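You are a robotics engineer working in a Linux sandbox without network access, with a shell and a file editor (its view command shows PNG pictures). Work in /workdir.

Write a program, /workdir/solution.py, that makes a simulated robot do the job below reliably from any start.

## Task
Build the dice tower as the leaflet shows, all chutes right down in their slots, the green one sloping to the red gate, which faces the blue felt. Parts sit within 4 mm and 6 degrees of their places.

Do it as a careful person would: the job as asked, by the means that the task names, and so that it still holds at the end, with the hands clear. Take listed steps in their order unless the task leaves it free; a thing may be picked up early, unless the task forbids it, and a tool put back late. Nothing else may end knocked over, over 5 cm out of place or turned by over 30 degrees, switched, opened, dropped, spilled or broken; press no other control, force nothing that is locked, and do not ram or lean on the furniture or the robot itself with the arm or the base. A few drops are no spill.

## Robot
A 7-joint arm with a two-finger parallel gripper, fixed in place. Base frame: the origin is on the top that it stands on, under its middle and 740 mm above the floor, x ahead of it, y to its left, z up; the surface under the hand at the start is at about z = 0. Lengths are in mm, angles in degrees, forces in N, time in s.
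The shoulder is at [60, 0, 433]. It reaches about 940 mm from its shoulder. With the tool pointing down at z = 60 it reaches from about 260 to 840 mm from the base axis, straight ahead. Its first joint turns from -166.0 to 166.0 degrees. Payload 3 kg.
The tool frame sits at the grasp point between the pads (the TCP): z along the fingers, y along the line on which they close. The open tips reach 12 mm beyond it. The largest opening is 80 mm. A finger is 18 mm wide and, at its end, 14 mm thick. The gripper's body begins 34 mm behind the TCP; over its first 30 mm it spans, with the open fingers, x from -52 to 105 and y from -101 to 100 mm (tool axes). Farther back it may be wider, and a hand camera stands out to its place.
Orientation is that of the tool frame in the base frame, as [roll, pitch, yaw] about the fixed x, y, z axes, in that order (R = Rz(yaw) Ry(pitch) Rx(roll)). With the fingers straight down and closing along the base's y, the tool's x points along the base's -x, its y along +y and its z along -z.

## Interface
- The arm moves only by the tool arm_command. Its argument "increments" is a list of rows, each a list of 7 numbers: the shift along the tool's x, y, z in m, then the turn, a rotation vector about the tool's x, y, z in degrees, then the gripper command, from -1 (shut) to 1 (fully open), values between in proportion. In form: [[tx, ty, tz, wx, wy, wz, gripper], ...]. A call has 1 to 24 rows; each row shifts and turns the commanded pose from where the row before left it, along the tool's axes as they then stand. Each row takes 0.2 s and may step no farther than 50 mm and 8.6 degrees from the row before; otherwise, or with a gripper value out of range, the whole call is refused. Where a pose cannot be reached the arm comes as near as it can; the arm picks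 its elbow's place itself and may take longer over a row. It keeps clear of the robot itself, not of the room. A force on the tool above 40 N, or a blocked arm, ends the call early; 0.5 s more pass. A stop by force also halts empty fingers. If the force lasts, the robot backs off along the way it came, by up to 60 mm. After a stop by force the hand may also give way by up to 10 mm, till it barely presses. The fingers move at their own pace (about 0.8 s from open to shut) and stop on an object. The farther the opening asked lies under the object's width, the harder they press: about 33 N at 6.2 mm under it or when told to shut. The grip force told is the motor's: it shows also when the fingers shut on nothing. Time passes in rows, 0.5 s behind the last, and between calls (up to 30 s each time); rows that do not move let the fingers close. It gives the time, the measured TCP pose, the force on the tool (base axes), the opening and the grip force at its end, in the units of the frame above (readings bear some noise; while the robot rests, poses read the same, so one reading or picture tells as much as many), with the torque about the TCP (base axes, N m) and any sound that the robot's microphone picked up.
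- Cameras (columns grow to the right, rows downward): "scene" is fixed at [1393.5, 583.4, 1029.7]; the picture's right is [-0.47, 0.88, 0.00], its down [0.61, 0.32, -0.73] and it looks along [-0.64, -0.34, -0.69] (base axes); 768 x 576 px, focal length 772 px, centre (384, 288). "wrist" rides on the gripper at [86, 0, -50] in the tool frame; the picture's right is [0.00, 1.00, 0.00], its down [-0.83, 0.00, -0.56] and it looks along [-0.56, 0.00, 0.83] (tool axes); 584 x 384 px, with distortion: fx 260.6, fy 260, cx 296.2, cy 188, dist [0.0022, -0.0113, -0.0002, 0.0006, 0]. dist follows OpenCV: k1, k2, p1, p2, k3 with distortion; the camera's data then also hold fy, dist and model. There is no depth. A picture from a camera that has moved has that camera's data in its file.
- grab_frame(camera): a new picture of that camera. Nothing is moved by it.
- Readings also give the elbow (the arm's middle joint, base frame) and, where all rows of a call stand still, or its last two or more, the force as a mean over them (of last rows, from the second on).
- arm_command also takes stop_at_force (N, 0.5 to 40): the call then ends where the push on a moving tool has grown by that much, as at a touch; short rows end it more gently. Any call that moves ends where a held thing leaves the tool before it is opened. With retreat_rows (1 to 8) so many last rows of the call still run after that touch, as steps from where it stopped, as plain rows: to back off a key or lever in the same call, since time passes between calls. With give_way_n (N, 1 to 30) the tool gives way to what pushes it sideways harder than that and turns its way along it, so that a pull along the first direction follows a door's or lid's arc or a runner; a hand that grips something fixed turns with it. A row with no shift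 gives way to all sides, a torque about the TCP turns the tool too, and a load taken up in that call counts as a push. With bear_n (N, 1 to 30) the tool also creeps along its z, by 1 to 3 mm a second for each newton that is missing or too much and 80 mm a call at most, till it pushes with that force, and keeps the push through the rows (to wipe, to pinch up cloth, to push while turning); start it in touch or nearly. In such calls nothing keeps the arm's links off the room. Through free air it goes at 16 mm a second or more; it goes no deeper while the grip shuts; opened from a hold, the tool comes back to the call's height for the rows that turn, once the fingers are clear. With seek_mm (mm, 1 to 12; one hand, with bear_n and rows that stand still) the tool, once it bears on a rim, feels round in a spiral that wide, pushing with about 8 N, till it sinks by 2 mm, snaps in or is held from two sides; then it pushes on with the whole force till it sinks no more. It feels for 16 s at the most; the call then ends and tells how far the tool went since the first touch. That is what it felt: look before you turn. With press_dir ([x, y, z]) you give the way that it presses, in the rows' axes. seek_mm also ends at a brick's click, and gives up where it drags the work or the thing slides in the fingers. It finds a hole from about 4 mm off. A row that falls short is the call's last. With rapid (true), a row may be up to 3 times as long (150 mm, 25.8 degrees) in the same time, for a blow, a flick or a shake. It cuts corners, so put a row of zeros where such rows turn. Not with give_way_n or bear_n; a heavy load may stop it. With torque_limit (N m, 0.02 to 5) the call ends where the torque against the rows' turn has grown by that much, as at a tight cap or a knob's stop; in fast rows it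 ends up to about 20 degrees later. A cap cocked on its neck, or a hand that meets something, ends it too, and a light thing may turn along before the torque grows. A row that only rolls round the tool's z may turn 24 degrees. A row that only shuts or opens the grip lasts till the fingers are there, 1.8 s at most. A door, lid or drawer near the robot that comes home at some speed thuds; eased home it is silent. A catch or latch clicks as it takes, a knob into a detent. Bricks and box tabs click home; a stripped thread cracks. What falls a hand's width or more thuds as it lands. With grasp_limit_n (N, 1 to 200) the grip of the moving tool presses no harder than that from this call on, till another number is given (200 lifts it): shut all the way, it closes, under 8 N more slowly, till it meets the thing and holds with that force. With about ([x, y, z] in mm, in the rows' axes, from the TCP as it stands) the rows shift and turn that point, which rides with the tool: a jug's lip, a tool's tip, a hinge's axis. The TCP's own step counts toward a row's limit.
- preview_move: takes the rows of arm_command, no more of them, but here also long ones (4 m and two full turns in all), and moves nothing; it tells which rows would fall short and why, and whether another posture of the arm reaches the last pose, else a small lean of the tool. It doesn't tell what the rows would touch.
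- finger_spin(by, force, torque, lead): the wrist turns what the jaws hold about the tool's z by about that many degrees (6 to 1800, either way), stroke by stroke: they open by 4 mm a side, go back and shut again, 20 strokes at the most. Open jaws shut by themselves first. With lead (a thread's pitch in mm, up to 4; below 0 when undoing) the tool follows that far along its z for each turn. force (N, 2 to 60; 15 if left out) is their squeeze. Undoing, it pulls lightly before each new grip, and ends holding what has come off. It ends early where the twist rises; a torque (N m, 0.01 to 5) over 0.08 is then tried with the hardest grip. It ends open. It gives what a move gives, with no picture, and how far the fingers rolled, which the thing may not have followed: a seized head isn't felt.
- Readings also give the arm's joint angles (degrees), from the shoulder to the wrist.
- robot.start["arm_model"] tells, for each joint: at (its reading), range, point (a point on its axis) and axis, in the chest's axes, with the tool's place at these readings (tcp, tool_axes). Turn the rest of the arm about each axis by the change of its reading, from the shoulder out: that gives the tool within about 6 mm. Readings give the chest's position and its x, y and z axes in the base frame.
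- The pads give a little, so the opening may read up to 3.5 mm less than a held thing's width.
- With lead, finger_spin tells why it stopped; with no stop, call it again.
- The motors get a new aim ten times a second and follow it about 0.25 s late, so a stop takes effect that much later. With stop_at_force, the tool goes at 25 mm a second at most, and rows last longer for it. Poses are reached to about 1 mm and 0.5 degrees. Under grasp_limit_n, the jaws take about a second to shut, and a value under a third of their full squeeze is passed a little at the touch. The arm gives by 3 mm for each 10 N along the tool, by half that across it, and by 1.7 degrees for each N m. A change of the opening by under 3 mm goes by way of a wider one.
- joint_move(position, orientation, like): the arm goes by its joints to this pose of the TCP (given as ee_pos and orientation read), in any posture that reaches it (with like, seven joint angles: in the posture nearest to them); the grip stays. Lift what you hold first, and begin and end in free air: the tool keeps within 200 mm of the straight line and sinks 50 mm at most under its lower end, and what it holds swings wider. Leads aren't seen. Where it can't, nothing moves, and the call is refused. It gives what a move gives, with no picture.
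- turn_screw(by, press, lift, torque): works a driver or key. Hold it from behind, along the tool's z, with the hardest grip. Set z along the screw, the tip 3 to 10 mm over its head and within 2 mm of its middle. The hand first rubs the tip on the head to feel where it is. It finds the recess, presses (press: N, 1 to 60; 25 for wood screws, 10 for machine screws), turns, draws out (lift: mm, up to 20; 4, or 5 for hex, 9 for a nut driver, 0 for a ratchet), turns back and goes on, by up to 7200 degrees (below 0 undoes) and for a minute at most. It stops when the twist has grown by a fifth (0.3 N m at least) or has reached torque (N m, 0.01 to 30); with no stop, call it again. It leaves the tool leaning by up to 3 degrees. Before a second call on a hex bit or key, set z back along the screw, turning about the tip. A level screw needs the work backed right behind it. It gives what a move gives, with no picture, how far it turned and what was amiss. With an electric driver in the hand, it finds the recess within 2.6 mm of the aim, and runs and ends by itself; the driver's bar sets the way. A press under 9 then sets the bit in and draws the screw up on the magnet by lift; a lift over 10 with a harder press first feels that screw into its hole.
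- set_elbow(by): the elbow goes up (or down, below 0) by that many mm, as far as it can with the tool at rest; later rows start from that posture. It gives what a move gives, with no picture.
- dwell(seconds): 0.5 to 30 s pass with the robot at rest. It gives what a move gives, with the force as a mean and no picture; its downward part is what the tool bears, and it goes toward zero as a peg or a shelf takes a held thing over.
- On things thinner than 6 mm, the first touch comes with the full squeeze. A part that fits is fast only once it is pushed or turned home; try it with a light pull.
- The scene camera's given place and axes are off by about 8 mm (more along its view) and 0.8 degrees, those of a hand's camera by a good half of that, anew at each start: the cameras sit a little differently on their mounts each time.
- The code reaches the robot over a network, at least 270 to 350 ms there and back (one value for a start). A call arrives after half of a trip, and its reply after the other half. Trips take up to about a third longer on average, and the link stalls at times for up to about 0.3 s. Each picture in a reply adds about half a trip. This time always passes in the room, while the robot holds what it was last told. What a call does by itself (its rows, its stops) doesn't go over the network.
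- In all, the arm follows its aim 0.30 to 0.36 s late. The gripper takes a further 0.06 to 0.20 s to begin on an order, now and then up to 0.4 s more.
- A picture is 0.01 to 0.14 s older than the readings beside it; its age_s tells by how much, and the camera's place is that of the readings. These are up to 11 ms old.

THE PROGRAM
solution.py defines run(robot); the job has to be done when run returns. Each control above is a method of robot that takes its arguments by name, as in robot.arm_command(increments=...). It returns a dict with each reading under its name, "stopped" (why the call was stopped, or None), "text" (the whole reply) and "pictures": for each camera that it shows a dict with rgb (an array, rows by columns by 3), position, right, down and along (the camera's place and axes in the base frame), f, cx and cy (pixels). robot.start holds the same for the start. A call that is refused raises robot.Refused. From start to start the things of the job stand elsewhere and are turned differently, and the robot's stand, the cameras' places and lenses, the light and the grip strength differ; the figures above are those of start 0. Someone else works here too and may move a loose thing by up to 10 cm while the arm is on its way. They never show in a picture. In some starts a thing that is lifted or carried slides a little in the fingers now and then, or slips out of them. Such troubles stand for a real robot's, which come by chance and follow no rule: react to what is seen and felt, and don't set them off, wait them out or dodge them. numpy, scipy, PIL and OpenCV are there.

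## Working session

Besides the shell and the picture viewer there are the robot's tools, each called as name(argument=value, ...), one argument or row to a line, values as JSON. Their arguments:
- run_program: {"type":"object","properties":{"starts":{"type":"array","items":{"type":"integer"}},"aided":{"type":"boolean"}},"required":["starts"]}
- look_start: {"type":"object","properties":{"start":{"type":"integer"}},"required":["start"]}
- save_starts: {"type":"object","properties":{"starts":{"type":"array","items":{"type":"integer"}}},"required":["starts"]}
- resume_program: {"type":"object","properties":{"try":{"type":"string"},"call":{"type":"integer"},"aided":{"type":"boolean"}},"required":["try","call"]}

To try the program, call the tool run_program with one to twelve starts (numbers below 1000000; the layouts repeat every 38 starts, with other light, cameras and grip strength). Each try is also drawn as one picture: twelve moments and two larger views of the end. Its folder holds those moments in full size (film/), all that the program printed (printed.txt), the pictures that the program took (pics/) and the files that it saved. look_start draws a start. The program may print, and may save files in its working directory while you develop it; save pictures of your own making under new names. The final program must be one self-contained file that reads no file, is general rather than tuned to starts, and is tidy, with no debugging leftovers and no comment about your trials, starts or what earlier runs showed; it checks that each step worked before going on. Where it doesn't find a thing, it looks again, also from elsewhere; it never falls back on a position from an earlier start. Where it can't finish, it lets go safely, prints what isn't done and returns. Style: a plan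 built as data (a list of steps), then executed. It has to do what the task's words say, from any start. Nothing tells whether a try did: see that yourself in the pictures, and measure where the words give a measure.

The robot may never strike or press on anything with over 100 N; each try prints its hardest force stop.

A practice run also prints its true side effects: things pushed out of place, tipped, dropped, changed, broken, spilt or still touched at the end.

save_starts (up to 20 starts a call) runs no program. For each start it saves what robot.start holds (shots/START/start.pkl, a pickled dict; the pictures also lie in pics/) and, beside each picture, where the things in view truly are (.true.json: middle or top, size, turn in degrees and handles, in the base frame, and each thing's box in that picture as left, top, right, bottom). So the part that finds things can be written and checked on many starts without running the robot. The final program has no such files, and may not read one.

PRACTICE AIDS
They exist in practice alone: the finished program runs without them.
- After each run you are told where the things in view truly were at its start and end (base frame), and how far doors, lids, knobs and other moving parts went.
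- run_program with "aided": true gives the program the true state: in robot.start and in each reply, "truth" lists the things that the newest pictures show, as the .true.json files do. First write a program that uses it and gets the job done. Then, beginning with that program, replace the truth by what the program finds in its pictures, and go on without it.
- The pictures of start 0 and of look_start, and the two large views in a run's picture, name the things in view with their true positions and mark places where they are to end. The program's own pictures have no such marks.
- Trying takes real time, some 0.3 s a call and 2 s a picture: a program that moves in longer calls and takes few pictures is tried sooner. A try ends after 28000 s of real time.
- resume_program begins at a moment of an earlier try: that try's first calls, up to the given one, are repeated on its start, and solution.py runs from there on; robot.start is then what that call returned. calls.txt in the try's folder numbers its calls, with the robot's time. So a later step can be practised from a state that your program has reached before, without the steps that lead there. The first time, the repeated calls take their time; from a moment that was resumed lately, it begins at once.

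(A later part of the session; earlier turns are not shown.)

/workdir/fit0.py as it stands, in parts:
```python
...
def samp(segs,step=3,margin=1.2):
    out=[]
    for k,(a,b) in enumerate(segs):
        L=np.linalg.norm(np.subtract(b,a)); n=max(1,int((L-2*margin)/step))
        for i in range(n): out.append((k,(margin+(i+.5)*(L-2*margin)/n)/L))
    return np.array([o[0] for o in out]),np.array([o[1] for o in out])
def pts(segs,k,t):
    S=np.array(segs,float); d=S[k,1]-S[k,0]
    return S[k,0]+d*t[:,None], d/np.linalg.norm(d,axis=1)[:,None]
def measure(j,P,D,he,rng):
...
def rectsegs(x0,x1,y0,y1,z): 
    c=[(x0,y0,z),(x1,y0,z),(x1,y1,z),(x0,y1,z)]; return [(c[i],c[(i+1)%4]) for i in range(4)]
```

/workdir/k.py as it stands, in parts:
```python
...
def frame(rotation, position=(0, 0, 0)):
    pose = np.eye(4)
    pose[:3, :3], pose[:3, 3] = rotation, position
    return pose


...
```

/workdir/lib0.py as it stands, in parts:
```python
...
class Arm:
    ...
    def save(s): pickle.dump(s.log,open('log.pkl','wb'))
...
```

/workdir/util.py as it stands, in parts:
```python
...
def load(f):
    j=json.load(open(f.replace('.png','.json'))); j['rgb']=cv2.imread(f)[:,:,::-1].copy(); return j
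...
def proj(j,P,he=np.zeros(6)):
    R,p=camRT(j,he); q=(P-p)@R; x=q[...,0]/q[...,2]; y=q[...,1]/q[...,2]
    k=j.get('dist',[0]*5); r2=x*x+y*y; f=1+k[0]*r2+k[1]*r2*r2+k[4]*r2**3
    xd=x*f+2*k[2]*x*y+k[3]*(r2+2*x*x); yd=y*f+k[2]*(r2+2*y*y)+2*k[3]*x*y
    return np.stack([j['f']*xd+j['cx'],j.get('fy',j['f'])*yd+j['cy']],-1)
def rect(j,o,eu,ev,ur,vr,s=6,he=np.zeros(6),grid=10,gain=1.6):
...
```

View /workdir/v/a.jpg

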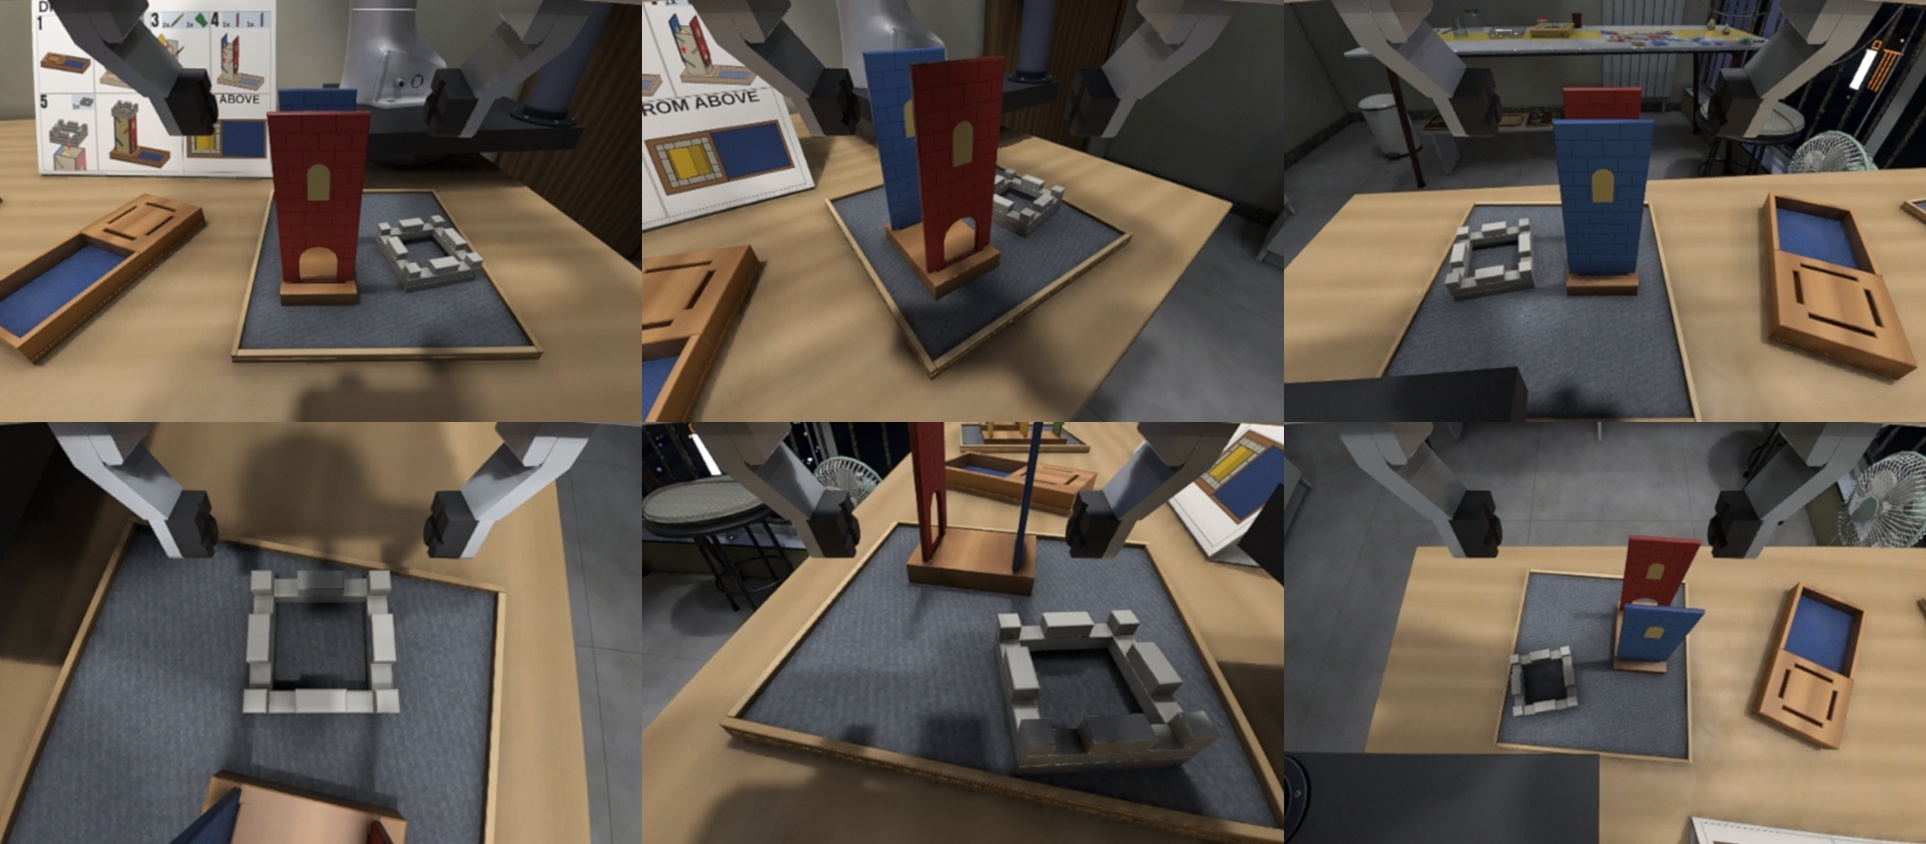

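```bash
cd /workdir; cat > cal2.py <<'E'
from fit0 import *
import k as K
np.set_printoptions(precision=2,suppress=True,linewidth=200)
L=pickle.load(open('runs/007_start13/log.pkl','rb'))
MOUNT=K.frame(Rot.from_matrix(CAMR).as_matrix(),(86,0,-50))
def model(x):
    cx,sy,sl,sw,ex,el,ew,pl,rim,gx,gy=x[10:21]; z=28+x[9]
    s=rectsegs(-105-gx,105+gx,-50-gy,50+gy,z)+rectsegs(pl,105-rim,-50+rim,50-rim,z)
    for g in(-1,1):
        s+=rectsegs(cx-sl/2,cx+sl/2,g*sy-sw/2,g*sy+sw/2,z)+rectsegs(cx+g*ex-ew/2,cx+g*ex+ew/2,-el/2,el/2,z)
    return np.array(s)@Rz(63+x[8]).T+[439+x[6],334+x[7],0]
idx=[1,3,5,7,9,11,13,20,21,22]
for mode in('cam','read'):
    J=[]
    for i in idx:
        j=dict(L[i][1])
        if mode=='read':
            C=L[i][2]@MOUNT; j.update(position=C[:3,3],right=C[:3,0],down=C[:3,1],along=C[:3,2])
        J.append(j)
    x=np.array([0,0,0,0,0,0,0,0,0,0,-55,30.8,40.6,5.6,30.8,50.6,5.6,-10,6.,0,0])
    k,t=samp(model(x))
    for it,rng in enumerate([12,12,12,8,6,4,3,2,2,2]):
        P,D=pts(model(x),k,t); M=[measure(j,P,D,x[:6],rng) for j in J]
        x0=x.copy()
        def res(y):
            P,_=pts(model(y),k,t)
            r=[(((proj(j,P,y[:6])-m[0])*m[1]).sum(1))[m[2]] for j,m in zip(J,M)]
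            return np.concatenate(r+[(y[10:]-x0[10:])*(30 if it<6 else .01),y[:3]/5,y[3:6]/.5,[y[9]*300]])
        o=least_squares(res,x,loss='cauchy',f_scale=rng/6); x=o.x
    print(mode,x,np.median(np.abs(o.fun)))
    P,D=pts(model(x),k,t)
    for j,m in zip(J,M):
        def r2(y): return (((proj(j,P+[y[0],y[1],y[2]],x[:6])-m[0])*m[1]).sum(1))[m[2]]
        o=least_squares(r2,np.zeros(3),loss='cauchy',f_scale=.3); print('  ',o.x,np.median(np.abs(o.fun)).round(2),end='')
    print()
    if mode=='cam':
        R=Rz(63+x[8]); np.save('he13.npy',x[:6])
        a=[rect(J[i],[439+x[6],334+x[7],28+x[9]],R[:,0],R[:,1],(-95,-45),(-5,40),s=12,gain=1.2,he=x[:6],grid=5) for i in (0,1,4)]
        b=[]
        j=L[23][1]; R=Rz(175); b.append(rect(j,np.array([207,402,8.4])-R[:,1]*2.5,R[:,0],[0,0,1],(-45,45),(0,180),s=4,gain=1.5,he=x[:6]))
        j=L[27][1]; R=Rz(-173); b.append(rect(j,np.array([89,366,38]),R[:,0],R[:,1],(-45,45),(-45,45),s=8,gain=1.,he=x[:6]))
        j=L[28][1]; b.append(rect(j,np.array([89,366,8])+R[:,0]*39,R[:,1],[0,0,1],(-45,45),(-25,65),s=8,gain=1.5,he=x[:6]))
        cv2.imwrite('v/a.jpg',np.vstack([np.hstack(a),np.hstack(b)]))
E
python3 cal2.py
```

```text
cam [  2.     2.41  -8.75   0.08   0.03  -0.13  -0.54   0.04   0.06  -0.6  -55.21  30.6   40.36   5.67  30.95  50.39   6.26 -10.28   6.03  -0.24  -0.36] 0.3352137722560051
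   [-0.   -0.12 -0.1 ] 0.34   [ 0.13 -0.02  0.18] 0.34   [-0.11 -0.19  0.08] 0.28   [ 0.09  0.04 -0.05] 0.25   [-0.18  0.13 -0.01] 0.4   [ 0.04 -0.04 -0.13] 0.35   [-0.08  0.06 -0.13] 0.3   [-0.15  0.07 -0.21] 0.3   [-0.13  0.11 -0.15] 0.25   [0.11 0.11 0.02] 0.32
read [  2.09   2.18  -8.55   0.    -0.03  -0.02  -0.34  -0.21  -0.07  -0.64 -54.88  30.52  40.4    5.64  30.84  50.29   6.32 -10.1    6.17  -0.63  -0.52] 0.3810651769301104
   [-0.02 -0.32 -0.12] 0.36   [0.23 0.12 0.18] 0.35   [-0.03 -0.16  0.04] 0.3   [-0.11 -0.04 -0.26] 0.24   [-0.17  0.14 -0.05] 0.41   [ 0.13  0.01 -0.23] 0.35   [-0.14  0.06  0.03] 0.28   [-0.1   0.05 -0.07] 0.29   [-0.1   0.06 -0.14] 0.25   [ 0.02  0.16 -0.11] 0.32
```

View /workdir/v/a.jpg

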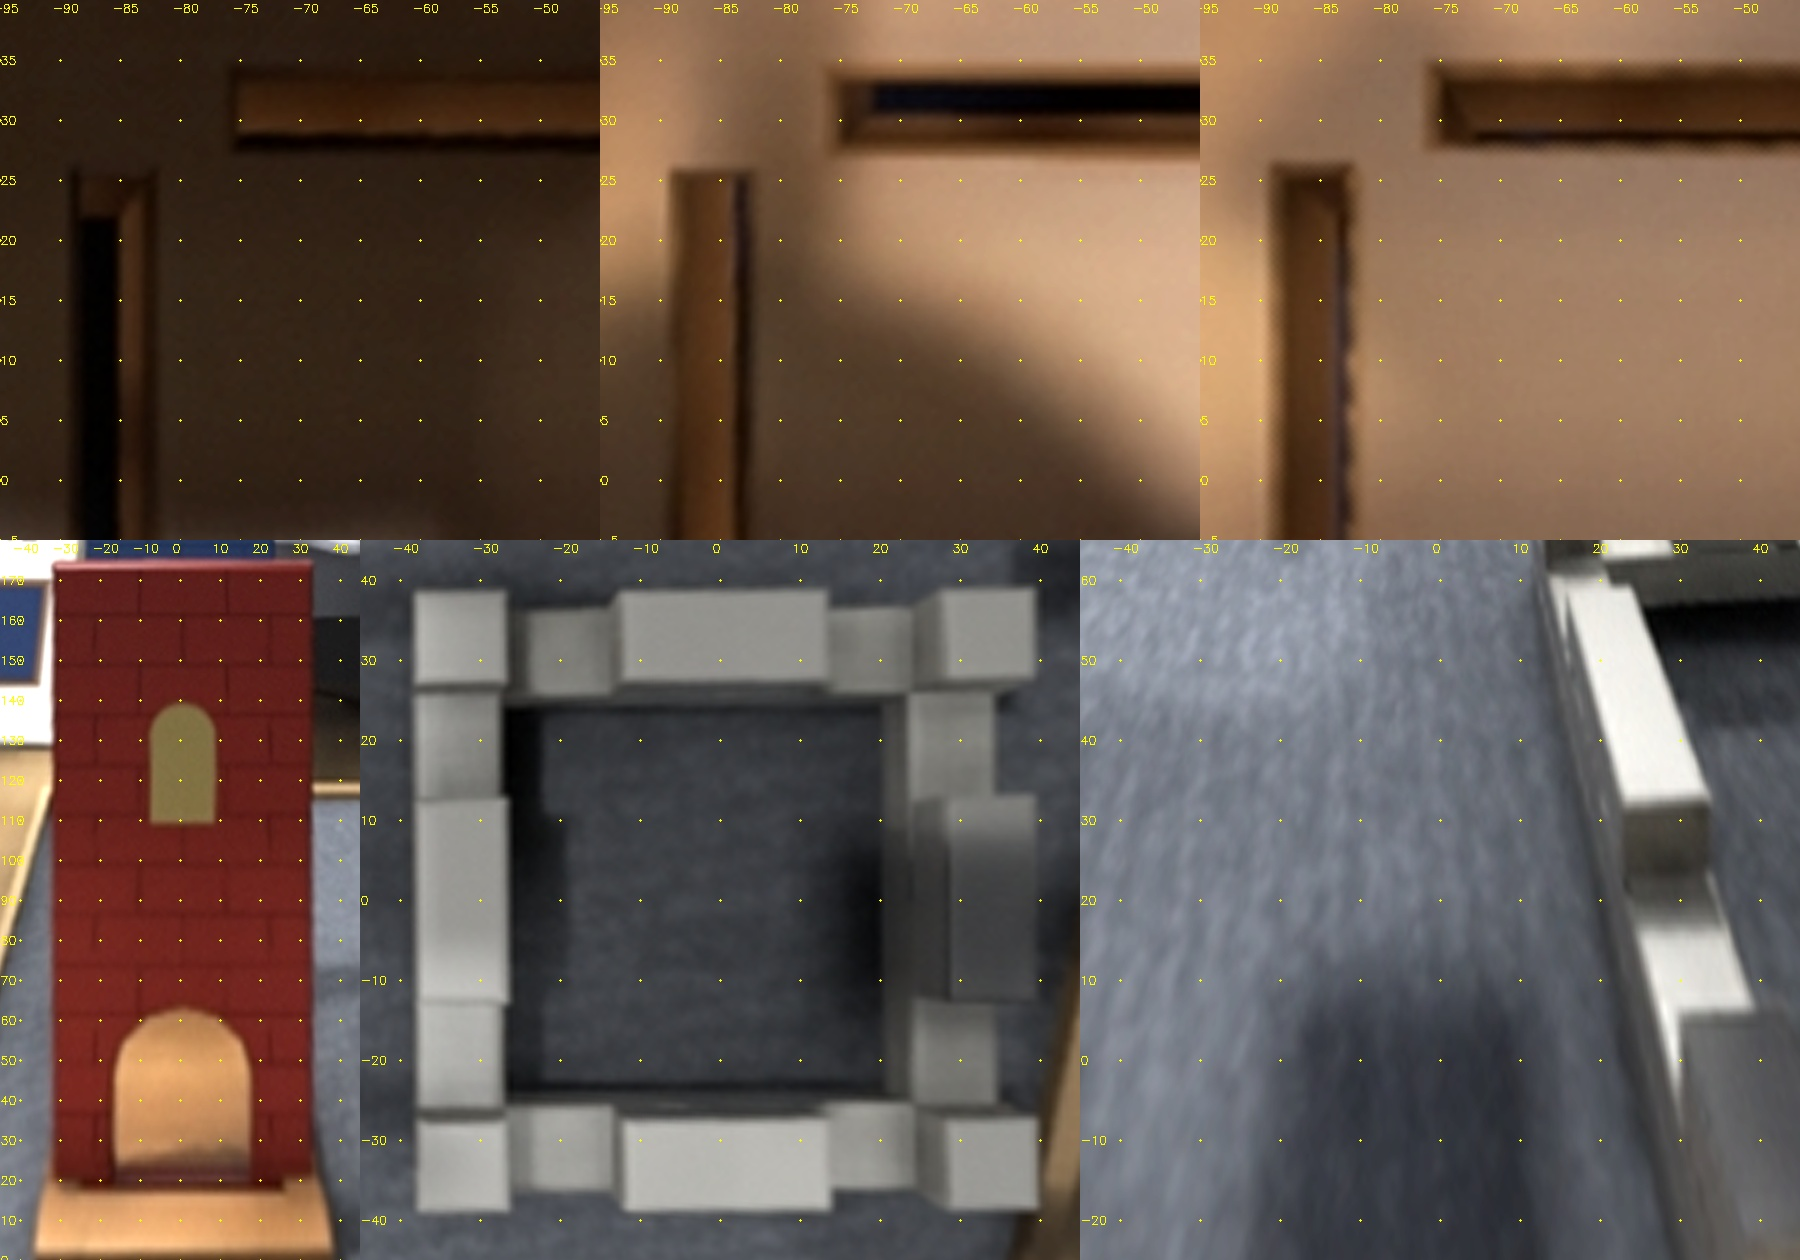

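```bash
cd /workdir; cat > col.py <<'E'
from util import *
np.set_printoptions(precision=2,suppress=True,linewidth=200)
import collections
D=collections.defaultdict(list)
def feat(im):
    l=np.log(im.astype(np.float32)+6); return np.stack([l.mean(-1),l[...,0]-l[...,1],l[...,2]-l[...,1]],-1)
for s in range(38):
    d=pickle.load(open(f'shots/{s}/start.pkl','rb')); j=d['pictures']['scene']; f=feat(cv2.GaussianBlur(j['rgb'],(0,0),.7))
    T={}
    for t in json.load(open(f'shots/{s}/pics/000_scene.true.json'))['things']: T[t['name']]=t
    # table: dominant warm colour
    w=f[(f[...,2]<-.15)&(f[...,1]>0)&(f[...,0]>3.8)]; ref=np.median(w,0); D['table'].append(ref); D['tspread'].append(np.percentile(w[:,1:],[10,90],axis=0).ravel()-np.r_[ref[1:],ref[1:]])
    g=f-ref
    def ext(name,key,q=4):
        if name not in T: return None
        b=T[name]['box']; r=g[max(b[1],0):b[3],max(b[0],0):b[2]].reshape(-1,3); k=key(r); return np.median(r[k>np.percentile(k,100-q)],0)
    for lab,name,key,q in(('felt','tower base',lambda r:r[:,2]-r[:,1],20),('plinth','tower base',lambda r:r[:,1]+r[:,0]*.5,20),('green','long chute',lambda r:-r[:,1]-r[:,2]*.5,20),('yellow','short chute',lambda r:-r[:,2],15),('red','red gate wall',lambda r:r[:,1],25),('blue','blue end wall',lambda r:r[:,2]-r[:,1],25),('crown','tower crown',lambda r:r[:,0]+r[:,2],25),('tray','tower crown',lambda r:r[:,2],25),('paper','dice tower leaflet',lambda r:r[:,0]+r[:,2],25)):
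        v=ext(name,key,q)
        if v is not None: D[lab].append(v)
for k,v in D.items(): v=np.array(v); print(k,len(v),np.percentile(v,[0,10,50,90,100],axis=0).T.round(2).tolist())
E
python3 col.py
```

```text
Traceback (most recent call last):
  File "/workdir/col.py", line 18, in <module>
    v=ext(name,key,q)
  File "/workdir/col.py", line 16, in ext
    b=T[name]['box']; r=g[max(b[1],0):b[3],max(b[0],0):b[2]].reshape(-1,3); k=key(r); return np.median(r[k>np.percentile(k,100-q)],0)
      ~~~~~~~^^^^^^^
KeyError: 'box'
```

```bash
cd /workdir; sed -i "s/if name not in T: return None/if name not in T or 'box' not in T[name]: return None/" col.py; python3 col.py
```

```text
table 38 [[4.56, 4.64, 4.74, 4.93, 5.08], [0.06, 0.1, 0.14, 0.18, 0.2], [-0.36, -0.35, -0.3, -0.26, -0.2]]
tspread 38 [[-0.14, -0.13, -0.03, -0.02, -0.02], [-0.17, -0.05, -0.04, -0.04, -0.03], [0.02, 0.02, 0.03, 0.04, 0.09], [0.04, 0.04, 0.06, 0.14, 0.16]]
felt 38 [[-0.91, -0.69, -0.55, -0.5, -0.38], [-0.5, -0.41, -0.39, -0.37, -0.35], [0.63, 0.65, 0.66, 0.67, 0.71]]
plinth 38 [[-0.2, -0.04, 0.02, 0.1, 0.21], [-0.0, 0.05, 0.09, 0.11, 0.14], [-0.1, -0.08, -0.03, 0.03, 0.06]]
green 37 [[-1.12, -0.96, -0.71, -0.5, -0.4], [-0.73, -0.64, -0.59, -0.52, -0.48], [-0.43, -0.36, -0.26, -0.17, -0.13]]
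yellow 38 [[-1.04, -0.81, -0.69, -0.53, -0.23], [-0.04, 0.05, 0.08, 0.11, 0.12], [-1.21, -0.88, -0.7, -0.58, -0.52]]
red 38 [[-1.25, -1.1, -0.98, -0.79, -0.66], [0.35, 0.56, 0.7, 0.77, 0.81], [0.04, 0.06, 0.15, 0.22, 0.36]]
blue 37 [[-1.09, -0.91, -0.79, -0.65, -0.58], [-0.59, -0.52, -0.48, -0.4, -0.33], [0.61, 0.64, 0.7, 0.76, 0.86]]
crown 38 [[-0.11, 0.06, 0.22, 0.32, 0.51], [-0.24, -0.16, -0.16, -0.15, -0.15], [0.21, 0.23, 0.24, 0.25, 0.27]]
tray 38 [[-0.87, -0.71, -0.5, -0.12, 0.3], [-0.46, -0.32, -0.2, -0.18, -0.15], [0.23, 0.28, 0.34, 0.51, 0.69]]
paper 20 [[0.25, 0.31, 0.44, 0.54, 0.59], [-0.25, -0.17, -0.16, -0.15, -0.14], [0.25, 0.25, 0.26, 0.3, 0.3]]
```

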